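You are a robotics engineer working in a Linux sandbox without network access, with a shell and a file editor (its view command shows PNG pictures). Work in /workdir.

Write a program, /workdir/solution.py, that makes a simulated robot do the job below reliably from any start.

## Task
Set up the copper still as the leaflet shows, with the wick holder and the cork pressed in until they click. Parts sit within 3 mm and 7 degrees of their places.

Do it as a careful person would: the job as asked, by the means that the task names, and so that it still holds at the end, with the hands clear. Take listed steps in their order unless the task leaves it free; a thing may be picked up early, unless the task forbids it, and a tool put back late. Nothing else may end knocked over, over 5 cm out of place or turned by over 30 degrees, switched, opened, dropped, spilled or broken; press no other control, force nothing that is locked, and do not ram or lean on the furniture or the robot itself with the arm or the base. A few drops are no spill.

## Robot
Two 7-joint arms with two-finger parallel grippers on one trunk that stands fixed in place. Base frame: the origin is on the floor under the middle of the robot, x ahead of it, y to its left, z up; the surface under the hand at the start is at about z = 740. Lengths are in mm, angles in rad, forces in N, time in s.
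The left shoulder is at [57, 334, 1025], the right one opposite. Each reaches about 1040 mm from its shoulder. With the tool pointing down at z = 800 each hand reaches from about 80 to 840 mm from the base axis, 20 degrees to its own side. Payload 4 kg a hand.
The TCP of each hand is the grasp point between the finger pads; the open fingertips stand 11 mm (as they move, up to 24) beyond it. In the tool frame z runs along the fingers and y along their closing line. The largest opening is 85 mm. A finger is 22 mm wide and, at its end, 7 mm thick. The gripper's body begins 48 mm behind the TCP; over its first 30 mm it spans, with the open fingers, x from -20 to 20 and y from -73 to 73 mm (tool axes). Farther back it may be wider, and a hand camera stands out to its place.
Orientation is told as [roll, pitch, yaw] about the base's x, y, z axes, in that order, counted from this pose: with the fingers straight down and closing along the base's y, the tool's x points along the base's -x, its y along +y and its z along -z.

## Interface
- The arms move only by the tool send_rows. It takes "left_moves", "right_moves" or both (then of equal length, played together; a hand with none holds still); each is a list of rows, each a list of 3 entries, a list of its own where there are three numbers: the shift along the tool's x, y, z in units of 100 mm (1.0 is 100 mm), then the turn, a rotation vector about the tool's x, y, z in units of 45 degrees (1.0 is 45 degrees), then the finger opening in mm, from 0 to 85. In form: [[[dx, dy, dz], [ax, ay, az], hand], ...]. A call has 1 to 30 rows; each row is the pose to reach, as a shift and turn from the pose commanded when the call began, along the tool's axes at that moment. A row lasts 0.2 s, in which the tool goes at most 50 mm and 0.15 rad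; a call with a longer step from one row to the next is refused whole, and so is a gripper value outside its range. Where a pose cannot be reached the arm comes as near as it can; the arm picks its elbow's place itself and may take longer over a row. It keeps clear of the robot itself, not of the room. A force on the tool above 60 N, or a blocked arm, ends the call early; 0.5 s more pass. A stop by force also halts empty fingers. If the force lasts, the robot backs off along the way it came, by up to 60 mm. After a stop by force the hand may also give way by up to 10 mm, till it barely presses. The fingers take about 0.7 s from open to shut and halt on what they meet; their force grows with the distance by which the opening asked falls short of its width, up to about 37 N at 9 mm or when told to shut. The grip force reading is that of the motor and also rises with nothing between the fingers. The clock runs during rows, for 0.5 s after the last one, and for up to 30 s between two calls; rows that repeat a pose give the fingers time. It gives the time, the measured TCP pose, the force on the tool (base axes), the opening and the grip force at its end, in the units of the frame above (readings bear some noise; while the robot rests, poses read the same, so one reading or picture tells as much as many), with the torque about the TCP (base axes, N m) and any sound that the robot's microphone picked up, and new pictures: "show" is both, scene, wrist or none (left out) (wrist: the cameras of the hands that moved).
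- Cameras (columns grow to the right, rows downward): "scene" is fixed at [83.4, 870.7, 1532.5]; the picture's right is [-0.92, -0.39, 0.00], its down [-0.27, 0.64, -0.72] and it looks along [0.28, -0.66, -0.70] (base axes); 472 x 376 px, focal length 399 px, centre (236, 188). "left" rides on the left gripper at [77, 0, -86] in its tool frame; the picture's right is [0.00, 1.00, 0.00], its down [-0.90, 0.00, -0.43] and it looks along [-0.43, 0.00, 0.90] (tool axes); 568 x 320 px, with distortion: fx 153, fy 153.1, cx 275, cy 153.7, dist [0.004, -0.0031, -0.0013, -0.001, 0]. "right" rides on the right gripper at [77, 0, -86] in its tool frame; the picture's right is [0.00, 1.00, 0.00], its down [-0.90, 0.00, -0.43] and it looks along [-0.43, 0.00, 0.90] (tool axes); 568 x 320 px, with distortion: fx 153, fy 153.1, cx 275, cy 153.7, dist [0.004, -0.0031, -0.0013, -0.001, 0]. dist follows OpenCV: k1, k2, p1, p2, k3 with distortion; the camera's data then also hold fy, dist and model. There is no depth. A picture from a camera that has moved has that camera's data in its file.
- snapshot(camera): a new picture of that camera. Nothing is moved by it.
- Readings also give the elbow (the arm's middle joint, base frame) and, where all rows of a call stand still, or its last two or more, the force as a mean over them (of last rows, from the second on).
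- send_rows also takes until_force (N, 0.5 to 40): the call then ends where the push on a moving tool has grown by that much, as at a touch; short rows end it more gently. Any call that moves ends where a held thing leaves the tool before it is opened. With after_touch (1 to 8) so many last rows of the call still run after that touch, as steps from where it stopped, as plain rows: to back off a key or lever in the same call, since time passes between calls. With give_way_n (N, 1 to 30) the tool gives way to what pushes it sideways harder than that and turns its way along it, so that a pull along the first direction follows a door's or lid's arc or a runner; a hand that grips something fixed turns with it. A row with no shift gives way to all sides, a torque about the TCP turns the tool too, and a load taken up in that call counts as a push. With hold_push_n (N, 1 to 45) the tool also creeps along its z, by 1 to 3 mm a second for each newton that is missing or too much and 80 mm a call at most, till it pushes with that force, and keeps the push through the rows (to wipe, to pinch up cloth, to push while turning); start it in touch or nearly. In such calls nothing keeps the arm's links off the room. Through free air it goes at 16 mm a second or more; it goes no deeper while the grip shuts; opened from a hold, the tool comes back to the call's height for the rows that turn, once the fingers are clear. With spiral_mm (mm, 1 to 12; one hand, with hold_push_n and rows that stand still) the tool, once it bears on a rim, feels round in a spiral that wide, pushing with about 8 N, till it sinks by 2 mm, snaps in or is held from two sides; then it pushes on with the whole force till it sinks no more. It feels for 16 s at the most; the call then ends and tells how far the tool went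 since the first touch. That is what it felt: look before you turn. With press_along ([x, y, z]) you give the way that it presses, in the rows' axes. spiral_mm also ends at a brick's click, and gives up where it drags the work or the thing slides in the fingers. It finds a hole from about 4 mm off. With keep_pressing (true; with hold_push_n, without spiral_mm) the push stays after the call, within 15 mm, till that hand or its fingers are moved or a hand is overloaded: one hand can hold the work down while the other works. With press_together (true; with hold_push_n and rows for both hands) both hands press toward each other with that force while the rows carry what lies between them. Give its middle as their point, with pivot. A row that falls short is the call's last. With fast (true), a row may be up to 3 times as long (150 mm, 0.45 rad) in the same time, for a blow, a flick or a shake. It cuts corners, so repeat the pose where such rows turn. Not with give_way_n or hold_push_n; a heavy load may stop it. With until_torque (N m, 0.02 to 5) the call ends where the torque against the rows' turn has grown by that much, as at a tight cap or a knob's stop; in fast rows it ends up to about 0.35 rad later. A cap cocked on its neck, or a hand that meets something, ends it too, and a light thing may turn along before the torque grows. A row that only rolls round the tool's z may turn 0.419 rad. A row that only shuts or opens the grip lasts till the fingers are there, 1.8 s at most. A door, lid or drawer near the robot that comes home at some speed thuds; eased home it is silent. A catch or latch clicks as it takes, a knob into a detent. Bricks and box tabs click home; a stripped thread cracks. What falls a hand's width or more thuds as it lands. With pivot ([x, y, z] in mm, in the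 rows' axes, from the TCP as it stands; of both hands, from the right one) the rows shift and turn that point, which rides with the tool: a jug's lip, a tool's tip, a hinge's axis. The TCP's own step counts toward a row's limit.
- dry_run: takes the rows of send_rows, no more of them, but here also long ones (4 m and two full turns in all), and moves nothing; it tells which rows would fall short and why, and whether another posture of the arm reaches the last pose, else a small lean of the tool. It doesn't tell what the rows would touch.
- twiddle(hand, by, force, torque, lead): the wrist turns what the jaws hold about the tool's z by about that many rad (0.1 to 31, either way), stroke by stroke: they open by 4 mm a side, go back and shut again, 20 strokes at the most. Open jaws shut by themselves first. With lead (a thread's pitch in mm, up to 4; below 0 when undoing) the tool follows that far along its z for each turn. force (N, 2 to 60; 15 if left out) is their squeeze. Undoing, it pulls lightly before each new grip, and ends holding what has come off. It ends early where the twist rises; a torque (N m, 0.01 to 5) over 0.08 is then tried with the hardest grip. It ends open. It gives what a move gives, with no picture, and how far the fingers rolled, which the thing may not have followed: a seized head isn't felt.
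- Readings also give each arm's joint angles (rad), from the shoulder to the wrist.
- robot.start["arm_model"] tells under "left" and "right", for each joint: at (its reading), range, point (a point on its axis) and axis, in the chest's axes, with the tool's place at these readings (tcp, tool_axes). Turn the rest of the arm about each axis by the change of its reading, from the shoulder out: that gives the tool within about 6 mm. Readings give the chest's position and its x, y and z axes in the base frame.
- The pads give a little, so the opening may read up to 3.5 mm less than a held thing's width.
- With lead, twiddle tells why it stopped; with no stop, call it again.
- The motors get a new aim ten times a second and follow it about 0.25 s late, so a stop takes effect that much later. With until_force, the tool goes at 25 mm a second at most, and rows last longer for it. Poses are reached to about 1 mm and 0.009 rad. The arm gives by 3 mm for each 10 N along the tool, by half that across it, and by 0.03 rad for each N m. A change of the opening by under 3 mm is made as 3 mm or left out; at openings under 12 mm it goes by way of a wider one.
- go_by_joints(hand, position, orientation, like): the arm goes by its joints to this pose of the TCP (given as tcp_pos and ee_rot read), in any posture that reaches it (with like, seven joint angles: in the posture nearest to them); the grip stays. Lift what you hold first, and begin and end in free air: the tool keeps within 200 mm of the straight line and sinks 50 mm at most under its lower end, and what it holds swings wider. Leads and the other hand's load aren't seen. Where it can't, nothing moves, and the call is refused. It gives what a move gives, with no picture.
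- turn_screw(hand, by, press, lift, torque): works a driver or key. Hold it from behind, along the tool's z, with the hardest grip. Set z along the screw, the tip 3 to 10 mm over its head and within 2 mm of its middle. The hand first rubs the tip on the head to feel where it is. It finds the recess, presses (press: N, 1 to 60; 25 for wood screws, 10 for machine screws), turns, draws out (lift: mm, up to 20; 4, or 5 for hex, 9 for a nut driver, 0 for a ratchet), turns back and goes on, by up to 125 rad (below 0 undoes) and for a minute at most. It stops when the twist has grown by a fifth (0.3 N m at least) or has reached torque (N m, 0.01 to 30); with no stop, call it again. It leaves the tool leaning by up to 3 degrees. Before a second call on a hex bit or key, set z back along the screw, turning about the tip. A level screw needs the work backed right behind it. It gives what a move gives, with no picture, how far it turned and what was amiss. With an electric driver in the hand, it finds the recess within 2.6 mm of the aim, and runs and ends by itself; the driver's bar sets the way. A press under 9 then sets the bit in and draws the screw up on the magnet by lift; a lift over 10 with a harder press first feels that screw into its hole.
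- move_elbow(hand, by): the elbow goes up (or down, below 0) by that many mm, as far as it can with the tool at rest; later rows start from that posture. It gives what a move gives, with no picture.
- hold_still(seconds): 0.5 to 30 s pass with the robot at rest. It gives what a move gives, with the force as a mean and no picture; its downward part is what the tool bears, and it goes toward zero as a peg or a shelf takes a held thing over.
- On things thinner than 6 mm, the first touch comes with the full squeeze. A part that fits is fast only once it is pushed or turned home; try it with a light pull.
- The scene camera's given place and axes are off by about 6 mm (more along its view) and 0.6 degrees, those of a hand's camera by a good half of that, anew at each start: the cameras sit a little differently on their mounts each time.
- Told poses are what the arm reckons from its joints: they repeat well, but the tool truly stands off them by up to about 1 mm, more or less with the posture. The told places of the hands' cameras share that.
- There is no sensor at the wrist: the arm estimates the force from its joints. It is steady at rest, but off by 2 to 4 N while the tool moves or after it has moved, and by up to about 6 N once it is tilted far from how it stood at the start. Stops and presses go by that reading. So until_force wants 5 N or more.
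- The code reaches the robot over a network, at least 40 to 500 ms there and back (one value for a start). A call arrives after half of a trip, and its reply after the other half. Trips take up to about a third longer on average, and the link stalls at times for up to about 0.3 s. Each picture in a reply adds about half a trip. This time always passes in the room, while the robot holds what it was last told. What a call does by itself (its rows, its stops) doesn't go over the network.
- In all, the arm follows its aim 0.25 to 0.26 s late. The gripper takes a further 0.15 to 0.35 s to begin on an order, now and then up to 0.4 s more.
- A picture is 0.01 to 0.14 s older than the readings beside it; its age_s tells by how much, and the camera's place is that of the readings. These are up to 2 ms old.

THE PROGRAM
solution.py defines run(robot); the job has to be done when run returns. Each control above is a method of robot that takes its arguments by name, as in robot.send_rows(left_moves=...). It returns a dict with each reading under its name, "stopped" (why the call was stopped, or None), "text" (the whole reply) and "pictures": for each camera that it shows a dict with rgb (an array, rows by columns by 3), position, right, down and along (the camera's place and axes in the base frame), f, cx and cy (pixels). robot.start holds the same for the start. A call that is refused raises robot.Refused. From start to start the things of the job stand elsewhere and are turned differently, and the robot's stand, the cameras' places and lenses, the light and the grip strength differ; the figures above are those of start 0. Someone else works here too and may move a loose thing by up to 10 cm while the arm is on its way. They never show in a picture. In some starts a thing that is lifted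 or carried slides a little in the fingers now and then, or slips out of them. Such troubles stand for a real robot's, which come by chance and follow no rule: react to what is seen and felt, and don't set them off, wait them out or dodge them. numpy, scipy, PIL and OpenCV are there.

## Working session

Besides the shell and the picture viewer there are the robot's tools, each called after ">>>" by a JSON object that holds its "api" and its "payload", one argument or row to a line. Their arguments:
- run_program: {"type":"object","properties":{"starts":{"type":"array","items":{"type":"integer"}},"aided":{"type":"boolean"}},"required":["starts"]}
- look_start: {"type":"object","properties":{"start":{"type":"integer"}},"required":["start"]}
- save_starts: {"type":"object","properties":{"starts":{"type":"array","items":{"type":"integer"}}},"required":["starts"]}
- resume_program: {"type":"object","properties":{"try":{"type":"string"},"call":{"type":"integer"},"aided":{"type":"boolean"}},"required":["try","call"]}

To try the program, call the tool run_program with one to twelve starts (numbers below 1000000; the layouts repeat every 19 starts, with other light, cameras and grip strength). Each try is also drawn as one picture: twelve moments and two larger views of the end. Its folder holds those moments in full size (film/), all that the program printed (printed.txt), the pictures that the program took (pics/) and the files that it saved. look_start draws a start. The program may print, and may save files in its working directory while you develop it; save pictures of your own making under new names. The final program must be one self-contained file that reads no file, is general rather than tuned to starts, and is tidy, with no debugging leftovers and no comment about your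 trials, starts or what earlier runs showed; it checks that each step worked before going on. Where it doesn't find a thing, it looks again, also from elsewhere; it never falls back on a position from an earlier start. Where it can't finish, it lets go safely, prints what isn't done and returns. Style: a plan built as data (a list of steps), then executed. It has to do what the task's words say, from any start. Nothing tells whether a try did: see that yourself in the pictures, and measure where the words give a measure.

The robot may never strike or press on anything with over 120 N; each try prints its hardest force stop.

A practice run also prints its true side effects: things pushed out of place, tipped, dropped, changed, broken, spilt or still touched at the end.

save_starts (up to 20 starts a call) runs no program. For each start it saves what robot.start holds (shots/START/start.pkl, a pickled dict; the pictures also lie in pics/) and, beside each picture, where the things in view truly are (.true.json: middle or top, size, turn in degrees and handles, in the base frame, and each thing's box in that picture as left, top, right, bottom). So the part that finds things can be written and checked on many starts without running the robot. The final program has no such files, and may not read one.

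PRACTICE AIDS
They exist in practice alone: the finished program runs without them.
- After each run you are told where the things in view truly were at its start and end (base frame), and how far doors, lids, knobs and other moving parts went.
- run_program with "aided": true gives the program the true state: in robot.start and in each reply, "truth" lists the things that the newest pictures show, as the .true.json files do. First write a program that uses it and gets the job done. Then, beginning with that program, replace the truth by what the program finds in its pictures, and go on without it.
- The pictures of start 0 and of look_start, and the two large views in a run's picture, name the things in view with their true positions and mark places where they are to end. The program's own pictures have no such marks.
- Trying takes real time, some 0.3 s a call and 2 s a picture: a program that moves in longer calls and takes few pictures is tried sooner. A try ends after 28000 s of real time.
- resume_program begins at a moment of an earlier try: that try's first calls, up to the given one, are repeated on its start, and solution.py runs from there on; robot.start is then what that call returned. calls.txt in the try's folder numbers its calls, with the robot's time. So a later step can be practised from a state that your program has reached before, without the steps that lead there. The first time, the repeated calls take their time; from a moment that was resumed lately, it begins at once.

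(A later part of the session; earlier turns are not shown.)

>>> {"api": "run_program", "payload": {
  "starts": [570,571,572,576,579,580,581,582,584,585],
  "aided": true
}}

```text
start 570: the program ran to its end; ended at 800 s after 310 calls; force stops 0; side effects: cs pipe is still touched; picture: runs/024_start570/film.png
truly, at the start (base frame, mm): still board middle [531.0, 116.0, 756.0], turned 97.0 degrees; spirit lamp middle [465.0, 602.0, 753.0], turned 108.0 degrees; iron leg middle [274.0, 250.0, 786.0], turned -90.0 degrees; iron leg middle [275.0, 203.0, 786.0], turned -90.0 degrees; iron leg middle [275.0, 156.0, 786.0], turned -90.0 degrees; trivet ring middle [605.0, 539.0, 746.0], turned -30.0 degrees; copper boiler middle [491.0, 336.0, 774.0], turned 95.0 degrees; sieve plate middle [300.0, 328.0, 748.0], turned 86.0 degrees; copper column middle [383.0, 351.0, 768.0], turned 27.0 degrees; lavender basket middle [434.0, 524.0, 763.0], turned 78.0 degrees; onion dome middle [296.0, 514.0, 770.0], turned -18.0 degrees; blue flask middle [217.0, 224.0, 765.0], turned -180.0 degrees; small funnel middle [389.0, -20.0, 756.0], turned 124.0 degrees; cooler tripod middle [440.0, -145.0, 786.0], turned -7.0 degrees; cooler can middle [479.0, -247.0, 787.0], turned -6.0 degrees; cooling coil middle [262.0, -265.0, 761.0], turned 99.0 degrees
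truly, at the end (base frame, mm): still board middle [531.0, 116.0, 756.0], turned 97.0 degrees; spirit lamp middle [465.0, 602.0, 753.0], turned 108.0 degrees; iron leg middle [274.0, 250.0, 786.0], turned -90.0 degrees; iron leg middle [275.0, 203.0, 786.0], turned -90.0 degrees; iron leg middle [275.0, 156.0, 786.0], turned -90.0 degrees; trivet ring middle [605.0, 539.0, 746.0], turned -30.0 degrees; copper boiler middle [491.0, 336.0, 774.0], turned 95.0 degrees; sieve plate middle [299.0, 329.0, 748.0], turned 85.0 degrees; copper column middle [383.0, 351.0, 768.0], turned 27.0 degrees; lavender basket middle [434.0, 524.0, 763.0], turned 78.0 degrees; onion dome middle [296.0, 514.0, 770.0], turned -18.0 degrees; blue flask middle [217.0, 224.0, 765.0], turned -180.0 degrees; small funnel middle [389.0, -20.0, 756.0], turned 124.0 degrees; cooler tripod middle [440.0, -145.0, 786.0], turned -7.0 degrees; cooler can middle [479.0, -247.0, 787.0], turned -6.0 degrees; cooling coil middle [262.0, -265.0, 761.0], turned 99.0 degrees
80 END cycle 0 mode 1
96 TROUBLE injected drop pipe from 208
107 seek pipe 0.36 [ 589.9 -152.6  790.0] 0.0
141 END recovered 297.2
141 END cycle 1 mode 0
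154 TROUBLE injected drop pipe from 116
165 seek pipe 0.51 [ 582.1 -160.0  790.0] 0.0
177 END recovered 379.6
177 END cycle 2 mode 2
193 TROUBLE injected drop pipe from 250
201 seek pipe 0.4 [203.9 377.9 750.1] 90.0
214 TROUBLE the pipe is not where it seemed to be
224 seek pipe 0.4 [203.6 378.6 750.1] 90.0
238 TROUBLE the pipe is not where it seemed to be
247 seek pipe 0.39 [204.0 378.3 750.1] 90.0
262 TROUBLE there is no way to take the pipe
269 TROUBLE there is no way to take the pipe
309 TROUBLE the pipe lies otherwise than it seemed
310 TROUBLE the right arm was stopped: stopped in row 11 (right hand): the arm was blocked (hand on the other arm); the commanded pose is now the measured one
310 END Trouble('the right arm was stopped: stopped in row 11 (right hand): the arm was blocked (hand on the other arm); the commanded pose is now the measured one') 
310 END cpu 276 t 800.0

start 571: the program ran to its end; ended at 372 s after 163 calls; force stops 0; side effects: cs pipe is still touched; picture: runs/024_start571/film.png
truly, at the start (base frame, mm): still board middle [500.0, 20.0, 756.0], turned -90.0 degrees; spirit lamp middle [658.0, 111.0, 753.0], turned 66.0 degrees; iron leg middle [359.0, 153.0, 786.0], turned -90.0 degrees; iron leg middle [358.0, 106.0, 786.0], turned -90.0 degrees; iron leg middle [358.0, 59.0, 786.0], turned -90.0 degrees; trivet ring middle [493.0, 398.0, 746.0], turned 95.0 degrees; copper boiler middle [567.0, 227.0, 774.0], turned 93.0 degrees; sieve plate middle [481.0, 536.0, 748.0], turned 122.0 degrees; copper column middle [357.0, 504.0, 768.0], turned -104.0 degrees; lavender basket middle [319.0, 338.0, 763.0], turned -12.0 degrees; onion dome middle [355.0, 234.0, 770.0], turned -71.0 degrees; blue flask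 middle [267.0, -104.0, 765.0], turned -19.0 degrees; small funnel middle [369.0, -192.0, 756.0], turned 66.0 degrees; cooler tripod middle [509.0, -484.0, 786.0], turned 175.0 degrees; cooler can middle [796.0, -301.0, 787.0], turned -162.0 degrees; cooling coil middle [675.0, -11.0, 761.0], turned 146.0 degrees
truly, at the end (base frame, mm): still board middle [500.0, 20.0, 756.0], turned -90.0 degrees; iron leg middle [359.0, 153.0, 786.0], turned -90.0 degrees; iron leg middle [358.0, 106.0, 786.0], turned -90.0 degrees; iron leg middle [358.0, 59.0, 786.0], turned -90.0 degrees; trivet ring middle [493.0, 398.0, 746.0], turned 95.0 degrees; copper boiler middle [567.0, 227.0, 774.0], turned 93.0 degrees; sieve plate middle [481.0, 536.0, 748.0], turned 122.0 degrees; copper column middle [357.0, 504.0, 768.0], turned -104.0 degrees; lavender basket middle [319.0, 338.0, 763.0], turned -12.0 degrees; onion dome middle [355.0, 234.0, 770.0], turned -71.0 degrees; blue flask middle [267.0, -104.0, 765.0], turned -19.0 degrees; small funnel middle [369.0, -192.0, 756.0], turned 66.0 degrees; cooler tripod middle [509.0, -484.0, 786.0], turned 175.0 degrees; cooler can middle [796.0, -301.0, 787.0], turned -162.0 degrees; cooling coil middle [675.0, -11.0, 761.0], turned 146.0 degrees; cooler lid middle [359.0, -448.0, 750.0], turned -158.0 degrees
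77 END cycle 0 mode 2
95 TROUBLE injected drop pipe from 211
104 seek pipe 0.49 [ 735.3 -365.9  750.1] 90.0
153 TROUBLE the right arm was stopped: stopped in row 8 (right hand): the arm was blocked (forearm on something outside); the commanded pose is now the measured one
155 TROUBLE the right arm was stopped: stopped in row 2 (right hand): the arm was blocked (forearm on something outside); the commanded pose is now the measured one
157 TROUBLE the right arm was stopped: stopped in row 2 (right hand): the arm was blocked (forearm on something outside); the commanded pose is now the measured one
159 TROUBLE the right arm was stopped: stopped in row 2 (right hand): the arm was blocked; the commanded pose is now the measured one
161 TROUBLE the right arm was stopped: stopped in row 3 (right hand): the arm was blocked; the commanded pose is now the measured one
163 TROUBLE the right arm was stopped: stopped in row 2 (right hand): the arm was blocked; the commanded pose is now the measured one
163 END Trouble('the right arm was stopped: stopped in row 2 (right hand): the arm was blocked; the commanded pose is now the measured one') 
163 END cpu 89 t 372.1

start 572: the program ran to its end; ended at 576 s after 243 calls; force stops 0; side effects: cs pipe is still touched; picture: runs/024_start572/film.png
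truly, at the start (base frame, mm): still board middle [533.0, 38.0, 756.0], turned -92.0 degrees; spirit lamp middle [345.0, 409.0, 753.0], turned -180.0 degrees; iron leg middle [370.0, 158.0, 786.0], turned -87.0 degrees; iron leg middle [372.0, 111.0, 786.0], turned -87.0 degrees; iron leg middle [375.0, 64.0, 786.0], turned -87.0 degrees; trivet ring middle [754.0, 404.0, 746.0], turned 161.0 degrees; copper boiler middle [638.0, 247.0, 774.0], turned -92.0 degrees; sieve plate middle [355.0, 253.0, 748.0], turned 168.0 degrees; copper column middle [601.0, 371.0, 768.0], turned -137.0 degrees; lavender basket middle [437.0, 480.0, 763.0], turned 98.0 degrees; onion dome middle [461.0, 276.0, 770.0], turned 5.0 degrees; blue flask middle [445.0, -173.0, 765.0], turned 87.0 degrees; small funnel middle [475.0, -456.0, 756.0], turned 4.0 degrees; cooler tripod middle [531.0, -185.0, 786.0], turned -56.0 degrees; cooler can middle [514.0, -343.0, 787.0], turned -52.0 degrees; cooling coil middle [541.0, -393.0, 760.0], turned -20.0 degrees
truly, at the end (base frame, mm): still board middle [533.0, 38.0, 756.0], turned -92.0 degrees; spirit lamp middle [345.0, 409.0, 753.0], turned -180.0 degrees; iron leg middle [370.0, 158.0, 786.0], turned -87.0 degrees; iron leg middle [372.0, 111.0, 786.0], turned -87.0 degrees; iron leg middle [375.0, 64.0, 786.0], turned -87.0 degrees; trivet ring middle [754.0, 404.0, 746.0], turned 161.0 degrees; copper boiler middle [638.0, 247.0, 774.0], turned -92.0 degrees; sieve plate middle [355.0, 253.0, 748.0], turned 168.0 degrees; copper column middle [601.0, 371.0, 768.0], turned -137.0 degrees; lavender basket middle [437.0, 480.0, 763.0], turned 98.0 degrees; onion dome middle [461.0, 276.0, 770.0], turned 5.0 degrees; blue flask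 middle [445.0, -173.0, 765.0], turned 87.0 degrees; small funnel middle [475.0, -456.0, 756.0], turned 4.0 degrees; cooler tripod middle [528.0, -183.0, 786.0], turned -51.0 degrees; cooler can middle [514.0, -343.0, 787.0], turned -52.0 degrees; cooling coil middle [541.0, -393.0, 760.0], turned -20.0 degrees
77 END cycle 0 mode 2
95 TROUBLE injected drop pipe from 269
103 seek pipe 0.44 [ 342.6 -213.1  750.1] 90.0
124 slip 0.12 [-0.0 -7.0  0.0] 0.0
166 END recovered 380.5
166 END cycle 1 mode 0
181 TROUBLE injected drop pipe from 76
189 seek pipe 0.47 [ 547.9 -235.0  750.1] 90.0
236 TROUBLE the right arm was stopped: out of reach
238 TROUBLE the right arm was stopped: out of reach
240 TROUBLE the right arm was stopped: out of reach
241 TROUBLE the right arm was stopped: out of reach
242 TROUBLE the right arm was stopped: out of reach
243 TROUBLE the right arm was stopped: out of reach
243 END Trouble('the right arm was stopped: out of reach') 
243 END cpu 159 t 576.1

start 576: the program ran to its end; ended at 758 s after 337 calls; force stops 0; side effects: none; picture: runs/024_start576/film.png
truly, at the start (base frame, mm): still board middle [524.0, 35.0, 756.0], turned -92.0 degrees; spirit lamp middle [479.0, 480.0, 753.0], turned -22.0 degrees; iron leg middle [417.0, 159.0, 786.0], turned -91.0 degrees; iron leg middle [416.0, 112.0, 786.0], turned -91.0 degrees; iron leg middle [416.0, 65.0, 786.0], turned -91.0 degrees; trivet ring middle [665.0, 468.0, 746.0], turned 175.0 degrees; copper boiler middle [627.0, 261.0, 774.0], turned -88.0 degrees; sieve plate middle [336.0, 151.0, 748.0], turned -115.0 degrees; copper column middle [346.0, 18.0, 768.0], turned -81.0 degrees; lavender basket middle [753.0, 283.0, 763.0], turned 70.0 degrees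; onion dome middle [507.0, 284.0, 770.0], turned -47.0 degrees; blue flask middle [500.0, -440.0, 765.0], turned -164.0 degrees; small funnel middle [337.0, -69.0, 756.0], turned -172.0 degrees; cooler tripod middle [383.0, -313.0, 786.0], turned -106.0 degrees; cooler can middle [670.0, 4.0, 787.0], turned 97.0 degrees; cooling coil middle [336.0, -431.0, 761.0], turned -71.0 degrees
truly, at the end (base frame, mm): still board middle [524.0, 35.0, 756.0], turned -92.0 degrees; spirit lamp middle [479.0, 480.0, 753.0], turned -22.0 degrees; iron leg middle [417.0, 159.0, 786.0], turned -91.0 degrees; iron leg middle [416.0, 112.0, 786.0], turned -91.0 degrees; iron leg middle [416.0, 65.0, 786.0], turned -91.0 degrees; trivet ring middle [665.0, 468.0, 746.0], turned 175.0 degrees; copper boiler middle [627.0, 261.0, 774.0], turned -88.0 degrees; sieve plate middle [336.0, 151.0, 748.0], turned -115.0 degrees; copper column middle [346.0, 18.0, 768.0], turned -81.0 degrees; lavender basket middle [753.0, 283.0, 763.0], turned 70.0 degrees; onion dome middle [507.0, 284.0, 770.0], turned -47.0 degrees; blue flask middle [500.0, -440.0, 765.0], turned -164.0 degrees; small funnel middle [337.0, -69.0, 756.0], turned -172.0 degrees; cooler tripod middle [383.0, -313.0, 786.0], turned -106.0 degrees; cooler can middle [670.0, 4.0, 787.0], turned 97.0 degrees; cooling coil middle [336.0, -431.0, 761.0], turned -71.0 degrees
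77 END cycle 0 mode 1
95 TROUBLE injected drop pipe from 243
103 seek pipe 0.41 [ 618.2 -230.7  790.0] 0.0
134 END recovered 251.3
134 END cycle 1 mode 0
147 TROUBLE injected drop pipe from 76
155 seek pipe 0.55 [ 612.3 -226.6  790.0] 0.0
164 END recovered 304.3
164 END cycle 2 mode 2
178 TROUBLE injected drop pipe from 138
186 seek pipe 0.52 [ 710.9 -320.3  750.1] 90.0
234 TROUBLE the right arm was stopped: stopped in row 8 (right hand): the arm was blocked (forearm on something outside); the commanded pose is now the measured one
238 TROUBLE put back 
257 TROUBLE the pipe got out of place
266 seek pipe 0.49 [793.6 412.6 750.1] 90.0
335 END recovered 757.8
335 END cpu 208 t 757.8

start 579: the program ran to its end; ended at 825 s after 395 calls; force stops 0; side effects: cs pipe on the floor; picture: runs/024_start579/film.png
truly, at the start (base frame, mm): still board middle [580.0, 16.0, 756.0], turned -86.0 degrees; spirit lamp middle [331.0, 101.0, 753.0], turned -126.0 degrees; iron leg middle [399.0, 161.0, 786.0], turned -90.0 degrees; iron leg middle [399.0, 114.0, 786.0], turned -90.0 degrees; iron leg middle [399.0, 67.0, 786.0], turned -90.0 degrees; trivet ring middle [683.0, 453.0, 746.0], turned -56.0 degrees; copper boiler middle [618.0, 254.0, 774.0], turned 96.0 degrees; sieve plate middle [333.0, 179.0, 748.0], turned -17.0 degrees; copper column middle [368.0, 373.0, 768.0], turned 84.0 degrees; lavender basket middle [535.0, 425.0, 763.0], turned -168.0 degrees; onion dome middle [394.0, 278.0, 770.0], turned -2.0 degrees; blue flask middle [502.0, -328.0, 765.0], turned -111.0 degrees; small funnel middle [322.0, -5.0, 756.0], turned 47.0 degrees; cooler tripod middle [352.0, -309.0, 786.0], turned 25.0 degrees; cooler can middle [365.0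, -494.0, 787.0], turned -92.0 degrees; cooling coil middle [484.0, -217.0, 761.0], turned 75.0 degrees
truly, at the end (base frame, mm): still board middle [580.0, 16.0, 756.0], turned -86.0 degrees; spirit lamp middle [331.0, 101.0, 753.0], turned -126.0 degrees; iron leg middle [399.0, 161.0, 786.0], turned -90.0 degrees; iron leg middle [399.0, 114.0, 786.0], turned -90.0 degrees; iron leg middle [399.0, 67.0, 786.0], turned -90.0 degrees; trivet ring middle [683.0, 453.0, 746.0], turned -56.0 degrees; copper boiler middle [618.0, 254.0, 774.0], turned 96.0 degrees; sieve plate middle [333.0, 179.0, 748.0], turned -17.0 degrees; copper column middle [368.0, 373.0, 768.0], turned 84.0 degrees; lavender basket middle [535.0, 425.0, 763.0], turned -168.0 degrees; onion dome middle [394.0, 278.0, 770.0], turned -2.0 degrees; blue flask middle [502.0, -328.0, 765.0], turned -111.0 degrees; small funnel middle [322.0, -5.0, 756.0], turned 47.0 degrees; cooler tripod middle [351.0, -342.0, 786.0], turned 49.0 degrees; cooler can middle [365.0, -494.0, 787.0], turned -92.0 degrees; cooling coil middle [484.0, -217.0, 761.0], turned 75.0 degrees
77 END cycle 0 mode 1
95 TROUBLE injected drop pipe from 177
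103 seek pipe 0.53 [ 647.4 -240.3  799.5] 0.0
135 END recovered 284.2
135 END cycle 1 mode 0
148 TROUBLE injected drop pipe from 77
156 seek pipe 0.59 [ 633.1 -236.5  790.0] 0.0
166 END recovered 345.8
166 END cycle 2 mode 2
182 TROUBLE injected drop pipe from 268
190 seek pipe 0.4 [400.2 -64.1 750.1] 90.0
196 seek pipe 0.24 [ 569.3 -109.2  767.8] 90.0
289 seek pipe 0.34 [396.3 -73.4 750.1] 90.0
297 seek pipe 0.25 [ 612.3 -325.0  750.1] 90.0
304 TROUBLE not found pipe
395 TROUBLE not found pipe
395 END Trouble('the pipe is not to be found') 
395 END cpu 182 t 824.1

start 580: the program ran to its end; ended at 680 s after 302 calls; force stops 0; side effects: cs pipe on the floor; picture: runs/024_start580/film.png
truly, at the start (base frame, mm): still board middle [650.0, -80.0, 756.0], turned -90.0 degrees; spirit lamp middle [492.0, 143.0, 753.0], turned -107.0 degrees; iron leg middle [499.0, 61.0, 786.0], turned -90.0 degrees; iron leg middle [499.0, 14.0, 786.0], turned -90.0 degrees; iron leg middle [500.0, -33.0, 786.0], turned -90.0 degrees; trivet ring middle [672.0, 241.0, 746.0], turned -168.0 degrees; copper boiler middle [833.0, 234.0, 774.0], turned -143.0 degrees; sieve plate middle [601.0, 128.0, 748.0], turned -108.0 degrees; copper column middle [489.0, 410.0, 768.0], turned 9.0 degrees; lavender basket middle [540.0, 270.0, 763.0], turned 91.0 degrees; onion dome middle [446.0, 271.0, 770.0], turned -101.0 degrees; blue flask middle [547.0, -308.0, 765.0], turned 5.0 degrees; small funnel middle [456.0, 53.0, 756.0], turned 72.0 degrees; cooler tripod middle [437.0, -381.0, 786.0], turned 149.0 degrees; cooler can middle [647.0, -359.0, 787.0], turned -94.0 degrees; cooling coil middle [624.0, -569.0, 761.0], turned -15.0 degrees
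truly, at the end (base frame, mm): still board middle [650.0, -80.0, 756.0], turned -90.0 degrees; spirit lamp middle [492.0, 143.0, 753.0], turned -107.0 degrees; iron leg middle [499.0, 61.0, 786.0], turned -90.0 degrees; iron leg middle [499.0, 14.0, 786.0], turned -90.0 degrees; iron leg middle [500.0, -33.0, 786.0], turned -90.0 degrees; trivet ring middle [672.0, 241.0, 746.0], turned -168.0 degrees; copper boiler middle [833.0, 234.0, 774.0], turned -143.0 degrees; sieve plate middle [601.0, 128.0, 748.0], turned -108.0 degrees; copper column middle [489.0, 410.0, 768.0], turned 9.0 degrees; lavender basket middle [540.0, 270.0, 763.0], turned 91.0 degrees; onion dome middle [446.0, 271.0, 770.0], turned -101.0 degrees; blue flask middle [547.0, -308.0, 765.0], turned 5.0 degrees; small funnel middle [456.0, 53.0, 756.0], turned 72.0 degrees; cooler tripod middle [437.0, -381.0, 786.0], turned 149.0 degrees; cooler can middle [647.0, -359.0, 787.0], turned -94.0 degrees; cooling coil middle [624.0, -569.0, 761.0], turned -15.0 degrees
76 END cycle 0 mode 2
99 TROUBLE injected drop pipe from 233
107 seek pipe 0.3 [ 598.4 -150.3  750.1] 90.0
113 seek pipe 0.29 [ 499.3 -138.7  750.1] 90.0
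120 seek pipe 0.26 [ 562.7 -147.4  750.1] 90.0
212 TROUBLE not found pipe
302 TROUBLE not found pipe
302 END Trouble('the pipe is not to be found') 
302 END cpu 155 t 679.2

start 581: the program ran to its end; ended at 707 s after 308 calls; force stops 0; side effects: cs pipe is still touched; picture: runs/024_start581/film.png
truly, at the start (base frame, mm): still board middle [529.0, 114.0, 756.0], turned -4.0 degrees; spirit lamp middle [329.0, 407.0, 753.0], turned 104.0 degrees; iron leg middle [345.0, 266.0, 786.0], turned -88.0 degrees; iron leg middle [347.0, 219.0, 786.0], turned -88.0 degrees; iron leg middle [349.0, 172.0, 786.0], turned -88.0 degrees; trivet ring middle [625.0, 538.0, 746.0], turned 13.0 degrees; copper boiler middle [656.0, 356.0, 774.0], turned -11.0 degrees; sieve plate middle [544.0, 388.0, 748.0], turned -99.0 degrees; copper column middle [461.0, 268.0, 768.0], turned -68.0 degrees; lavender basket middle [321.0, 499.0, 763.0], turned -159.0 degrees; onion dome middle [438.0, 575.0, 770.0], turned -12.0 degrees; blue flask middle [467.0, -32.0, 765.0], turned 87.0 degrees; small funnel middle [276.0, -126.0, 756.0], turned 122.0 degrees; cooler tripod middle [423.0, -237.0, 786.0], turned -141.0 degrees; cooler can middle [423.0, -117.0, 787.0], turned 59.0 degrees; cooling coil middle [683.0, -249.0, 761.0], turned 163.0 degrees
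truly, at the end (base frame, mm): still board middle [529.0, 114.0, 756.0], turned -4.0 degrees; spirit lamp middle [329.0, 407.0, 753.0], turned 104.0 degrees; iron leg middle [345.0, 266.0, 786.0], turned -88.0 degrees; iron leg middle [347.0, 219.0, 786.0], turned -88.0 degrees; iron leg middle [349.0, 172.0, 786.0], turned -88.0 degrees; trivet ring middle [625.0, 538.0, 746.0], turned 13.0 degrees; copper boiler middle [656.0, 356.0, 774.0], turned -11.0 degrees; sieve plate middle [544.0, 388.0, 748.0], turned -99.0 degrees; copper column middle [461.0, 268.0, 768.0], turned -68.0 degrees; lavender basket middle [321.0, 499.0, 763.0], turned -159.0 degrees; onion dome middle [440.0, 576.0, 770.0], turned -11.0 degrees; blue flask middle [467.0, -32.0, 765.0], turned 87.0 degrees; small funnel middle [276.0, -126.0, 756.0], turned 122.0 degrees; cooler tripod middle [423.0, -237.0, 786.0], turned -141.0 degrees; cooler can middle [423.0, -117.0, 787.0], turned 59.0 degrees; cooling coil middle [683.0, -249.0, 761.0], turned 163.0 degrees
79 END cycle 0 mode 2
96 TROUBLE injected drop pipe from 269
104 seek pipe 0.57 [438.1 470.3 750.1] 90.0
122 TROUBLE the pipe slipped out of the fingers
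133 seek pipe 0.54 [433.3 467.2 750.1] 90.0
155 slip 0.06 [ 0.0 -5.0 -0.0] 0.0
190 slip 0.06 [-0.0  0.0 -5.0] 0.0
200 END recovered 446.7
200 END cycle 1 mode 0
217 TROUBLE injected drop pipe from 77
228 seek pipe 0.53 [ 580.9 -111.2  790.0] 0.0
240 END recovered 544.5
240 END cycle 2 mode 1
254 TROUBLE injected drop pipe from 160
265 seek pipe 0.46 [ 693.9 -110.6  750.1] 90.0
297 TROUBLE the pipe does not show in the right hand
299 TROUBLE the left arm was stopped: stopped in row 11 (right hand): the arm was blocked (hand on the other arm); the commanded pose is now the measured one
300 TROUBLE go_by_joints was refused: it found no way there; nothing moved
301 TROUBLE go_by_joints was refused: it found no way there; nothing moved
302 TROUBLE go_by_joints was refused: it found no way there; nothing moved
303 TROUBLE go_by_joints was refused: it found no way there; nothing moved
303 END Refusal('go_by_joints was refused: it found no way there; nothing moved') 
303 END cpu 183 t 707.0

start 582: the program ran to its end; ended at 627 s after 226 calls; force stops 0; side effects: cs pipe is still touched; picture: runs/024_start582/film.png
truly, at the start (base frame, mm): still board middle [520.0, 24.0, 756.0], turned -81.0 degrees; spirit lamp middle [616.0, 216.0, 753.0], turned 135.0 degrees; iron leg middle [394.0, 129.0, 786.0], turned -91.0 degrees; iron leg middle [393.0, 82.0, 786.0], turned -91.0 degrees; iron leg middle [392.0, 35.0, 786.0], turned -91.0 degrees; trivet ring middle [608.0, 497.0, 746.0], turned 50.0 degrees; copper boiler middle [569.0, 332.0, 774.0], turned 177.0 degrees; sieve plate middle [363.0, 380.0, 748.0], turned 92.0 degrees; copper column middle [462.0, 385.0, 768.0], turned -159.0 degrees; lavender basket middle [397.0, 507.0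, 763.0], turned -129.0 degrees; onion dome middle [427.0, 259.0, 770.0], turned 144.0 degrees; blue flask middle [413.0, -510.0, 765.0], turned -58.0 degrees; small funnel middle [328.0, -187.0, 756.0], turned -25.0 degrees; cooler tripod middle [463.0, -241.0, 786.0], turned -68.0 degrees; cooler can middle [507.0, -451.0, 787.0], turned -8.0 degrees; cooling coil middle [499.0, -314.0, 761.0], turned -172.0 degrees
truly, at the end (base frame, mm): still board middle [520.0, 24.0, 756.0], turned -81.0 degrees; iron leg middle [394.0, 129.0, 786.0], turned -91.0 degrees; iron leg middle [393.0, 82.0, 786.0], turned -91.0 degrees; iron leg middle [392.0, 35.0, 786.0], turned -91.0 degrees; trivet ring middle [608.0, 497.0, 746.0], turned 50.0 degrees; copper boiler middle [569.0, 332.0, 774.0], turned 177.0 degrees; sieve plate middle [363.0, 380.0, 748.0], turned 92.0 degrees; copper column middle [462.0, 385.0, 768.0], turned -159.0 degrees; lavender basket middle [397.0, 507.0, 763.0], turned -129.0 degrees; onion dome middle [427.0, 259.0, 770.0], turned 144.0 degrees; blue flask middle [413.0, -510.0, 765.0], turned -58.0 degrees; small funnel middle [328.0, -187.0, 756.0], turned -25.0 degrees; cooler tripod middle [463.0, -241.0, 786.0], turned -68.0 degrees; cooling coil middle [499.0, -314.0, 761.0], turned -172.0 degrees; cooler lid middle [335.0, -400.0, 750.0], turned 107.0 degrees; swan neck pipe middle [360.0, -151.0, 988.0], turned 177.0 degrees
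82 END cycle 0 mode 1
100 TROUBLE injected drop pipe from 174
108 seek pipe 0.47 [ 668.8 -248.6  750.1] 90.0
149 TROUBLE the pipe lies otherwise than it seemed
151 TROUBLE the left arm was stopped: stopped in row 9 (right hand): the arm was blocked; the commanded pose is now the measured one
154 TROUBLE the left arm was stopped: stopped in row 15 (right hand): the arm was blocked (hand on the other arm); the commanded pose is now the measured one
155 TROUBLE go_by_joints was refused: it found no way there; nothing moved
159 TROUBLE put back 
173 TROUBLE the pipe is not where it seemed to be
181 seek pipe 0.54 [660.2 -88.7 750.1] 90.0
225 TROUBLE the right arm was stopped: stopped in row 8 (right hand): the arm was blocked (forearm on something outside); the commanded pose is now the measured one
225 END Trouble('the right arm was stopped: stopped in row 8 (right hand): the arm was blocked (forearm on something outside); the commanded pose is now the measured one') 
225 END cpu 163 t 626.6

start 584: the program ran to its end; ended at 885 s after 313 calls; force stops 0; side effects: none; picture: runs/024_start584/film.png
truly, at the start (base frame, mm): still board middle [589.0, -30.0, 756.0], turned 93.0 degrees; spirit lamp middle [355.0, 173.0, 753.0], turned -121.0 degrees; iron leg middle [346.0, 64.0, 786.0], turned -98.0 degrees; iron leg middle [340.0, 17.0, 786.0], turned -98.0 degrees; iron leg middle [334.0, -29.0, 786.0], turned -98.0 degrees; trivet ring middle [613.0, 396.0, 746.0], turned -47.0 degrees; copper boiler middle [568.0, 224.0, 774.0], turned -18.0 degrees; sieve plate middle [339.0, 322.0, 748.0], turned -69.0 degrees; copper column middle [442.0, 218.0, 768.0], turned 14.0 degrees; lavender basket middle [482.0, 494.0, 763.0], turned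 105.0 degrees; onion dome middle [443.0, 63.0, 770.0], turned -28.0 degrees; blue flask middle [487.0, -479.0, 765.0], turned 156.0 degrees; small funnel middle [367.0, -372.0, 756.0], turned -176.0 degrees; cooler tripod middle [444.0, -225.0, 786.0], turned -141.0 degrees; cooler can middle [672.0, -337.0, 787.0], turned -157.0 degrees; cooling coil middle [376.0, -505.0, 761.0], turned 98.0 degrees
truly, at the end (base frame, mm): still board middle [589.0, -30.0, 756.0], turned 93.0 degrees; spirit lamp middle [355.0, 173.0, 753.0], turned -121.0 degrees; iron leg middle [346.0, 64.0, 786.0], turned -98.0 degrees; iron leg middle [340.0, 17.0, 786.0], turned -98.0 degrees; iron leg middle [334.0, -29.0, 786.0], turned -98.0 degrees; trivet ring middle [613.0, 396.0, 746.0], turned -47.0 degrees; copper boiler middle [568.0, 224.0, 774.0], turned -18.0 degrees; sieve plate middle [339.0, 322.0, 748.0], turned -69.0 degrees; copper column middle [442.0, 218.0, 768.0], turned 14.0 degrees; lavender basket middle [482.0, 494.0, 763.0], turned 105.0 degrees; onion dome middle [443.0, 63.0, 770.0], turned -28.0 degrees; blue flask middle [487.0, -479.0, 765.0], turned 156.0 degrees; small funnel middle [367.0, -372.0, 756.0], turned -176.0 degrees; cooler tripod middle [444.0, -225.0, 786.0], turned -141.0 degrees; cooler can middle [672.0, -337.0, 787.0], turned -157.0 degrees; cooling coil middle [376.0, -505.0, 761.0], turned 98.0 degrees
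76 END cycle 0 mode 2
97 TROUBLE injected drop pipe from 269
105 seek pipe 0.47 [ 277.4 -368.9  769.0] 180.0
158 slip 0.05 [-0.0 -9.0  0.0] 0.0
205 END recovered 501.9
205 END cycle 1 mode 0
218 TROUBLE injected drop pipe from 77
227 seek pipe 0.57 [ 563.8 -350.1  790.0] 0.0
239 END recovered 575.4
239 END cycle 2 mode 1
254 TROUBLE injected drop pipe from 150
262 seek pipe 0.4 [ 516.4 -350.5  769.0] 180.0
276 TROUBLE there is no way to take the pipe
285 TROUBLE there is no way to take the pipe
291 TROUBLE there is no way to take the pipe
298 TROUBLE there is no way to take the pipe
304 TROUBLE there is no way to take the pipe
313 TROUBLE there is no way to take the pipe
313 END Trouble('there is no way to take the pipe') 
313 END cpu 355 t 884.2

start 585: the program ran to its end; ended at 528 s after 209 calls; force stops 0; side effects: none; picture: runs/024_start585/film.png
truly, at the start (base frame, mm): still board middle [596.0, -43.0, 756.0], turned -84.0 degrees; spirit lamp middle [375.0, 139.0, 753.0], turned -167.0 degrees; iron leg middle [441.0, 173.0, 786.0], turned -90.0 degrees; iron leg middle [441.0, 126.0, 786.0], turned -90.0 degrees; iron leg middle [441.0, 79.0, 786.0], turned -90.0 degrees; trivet ring middle [700.0, 361.0, 746.0], turned -90.0 degrees; copper boiler middle [602.0, 200.0, 774.0], turned 104.0 degrees; sieve plate middle [440.0, 452.0, 748.0], turned -111.0 degrees; copper column middle [551.0, 327.0, 768.0], turned -20.0 degrees; lavender basket middle [445.0, 274.0, 763.0], turned 43.0 degrees; onion dome middle [742.0, -49.0, 770.0], turned 18.0 degrees; blue flask middle [755.0, -203.0, 765.0], turned 61.0 degrees; small funnel middle [377.0, 49.0, 756.0], turned -60.0 degrees; cooler tripod middle [577.0, -248.0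, 786.0], turned 150.0 degrees; cooler can middle [447.0, -221.0, 787.0], turned 75.0 degrees; cooling coil middle [762.0, -563.0, 760.0], turned 127.0 degrees
truly, at the end (base frame, mm): still board middle [596.0, -43.0, 756.0], turned -84.0 degrees; spirit lamp middle [375.0, 139.0, 753.0], turned -167.0 degrees; iron leg middle [441.0, 173.0, 786.0], turned -90.0 degrees; iron leg middle [441.0, 126.0, 786.0], turned -90.0 degrees; iron leg middle [441.0, 79.0, 786.0], turned -90.0 degrees; trivet ring middle [700.0, 361.0, 746.0], turned -90.0 degrees; copper boiler middle [602.0, 200.0, 774.0], turned 104.0 degrees; sieve plate middle [440.0, 452.0, 748.0], turned -111.0 degrees; copper column middle [551.0, 327.0, 768.0], turned -20.0 degrees; lavender basket middle [445.0, 274.0, 763.0], turned 43.0 degrees; onion dome middle [742.0, -49.0, 770.0], turned 18.0 degrees; blue flask middle [755.0, -203.0, 765.0], turned 61.0 degrees; small funnel middle [377.0, 49.0, 756.0], turned -60.0 degrees; cooler tripod middle [577.0, -248.0, 786.0], turned 150.0 degrees; cooler can middle [447.0, -221.0, 787.0], turned 75.0 degrees; cooling coil middle [762.0, -563.0, 760.0], turned 127.0 degrees
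76 END cycle 0 mode 1
94 TROUBLE injected drop pipe from 180
103 seek pipe 0.43 [ 727.7 -334.7  790.0] 0.0
133 END recovered 294.0
133 END cycle 1 mode 0
146 TROUBLE injected drop pipe from 76
154 seek pipe 0.44 [ 833.0 -365.8  750.1] 90.0
162 TROUBLE the right arm was stopped: stopped in row 5 (right hand): the arm was blocked; the commanded pose is now the measured one
165 TROUBLE the right arm was stopped: stopped in row 3 (right hand): the arm was blocked; the commanded pose is now the measured one
189 TROUBLE the fingers did not get the pipe
198 seek pipe 0.51 [ 838.6 -362.5  750.1] 90.0
207 TROUBLE the right arm was stopped: out of reach
208 TROUBLE the right arm was stopped: out of reach
209 TROUBLE the right arm was stopped: out of reach
209 END Trouble('the right arm was stopped: out of reach') 
209 END cpu 184 t 527.9
```

```bash
cd /workdir && ls && wc -l src/*.py && cat mk.sh && ls runs | tail -15
```

```text
L394.pkl
__pycache__
all10.sh
all20.sh
all24.sh
cands.pkl
cases.pkl
cl.py
dev
e.py
ed.py
ed1.py
ed10.py
ed11.py
ed12.py
ed13.py
ed14.py
ed2.py
ed3.py
ed4.py
ed5.py
ed6.py
ed7.py
ed8.py
ed9.py
fake.py
fixL0.pkl
fixR0.pkl
gfit.py
good_014.py
h.py
hd.py
held.pkl
holds.pkl
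ik.pkl
kin.py
lay.py
leaf.py
metro.pkl
mk.sh
mon.sh
mon.txt
mt.py
ns.py
nv.py
o1.txt
o1_old.txt
o2.txt
o2_old.txt
o3.txt
o4.txt
old
pics
push.pkl
resume.json
runs
shots
solution.py
src
src_014
src_015
src_016
src_016b
src_017
src_018
src_019
src_020
src_021
src_023
src_hooked
src_pre12
st.py
start0
sv.py
t1.py
t10.py
t100.py
t101.py
t102.py
t103.py
t104.py
t105.py
t106.py
t107.py
t108.py
t109.py
t11.py
t110.py
t111.py
t112.py
t113.py
t114.py
t115.py
t116.py
t117.py
t118.py
t119.py
t12.py
t120.py
t13.py
t14.py
t15.py
t16.py
t2.py
t20.py
t21.py
t22.py
t23.py
t24.py
t25.py
t26.py
t27.py
t28.py
t3.py
t30.py
t31.py
t32.py
t33.py
t34.py
t35.py
t36.py
t37.py
t38.py
t39.py
t4.py
t40.py
t41.py
t42.py
t43.py
t5.py
t50.py
t51.py
t52.py
t53.py
t54.py
t55.py
t56.py
t57.py
t58.py
t59.py
t6.py
t60.py
t61.py
t62.py
t63.py
t64.py
t65.py
t66.py
t7.py
t70.py
t71.py
t72.py
t73.py
t74.py
t75.py
t76.py
t77.py
t78.py
t79.py
t8.py
t80.py
t81.py
t82.py
t83.py
t84.py
t85.py
t86.py
t87.py
t88.py
t89.py
t9.py
t90.py
t91.py
t92.py
t93.py
t94.py
t95.py
t96.py
t97.py
t98.py
t99.py
tr.py
tri.py
v
vol.pkl
vt.py
    87 src/00_head.py
   156 src/10_shape.py
    87 src/20_models.py
    34 src/25_gripper.py
   186 src/30_camera.py
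   333 src/40_find.py
   106 src/45_kit.py
   101 src/50_room.py
   430 src/60_hand.py
   214 src/65_search.py
   229 src/70_survey.py
   253 src/75_grasp.py
    37 src/80_plan.py
   398 src/85_build.py
  2651 total
#!/bin/bash
cd /workdir; cat src/*.py dev/rec.py "$@" > solution.py; python3 -m py_compile solution.py
021_start396
021_start397
021_start403
022_start394
023_start389
024_start570
024_start571
024_start572
024_start576
024_start579
024_start580
024_start581
024_start582
024_start584
024_start585
```

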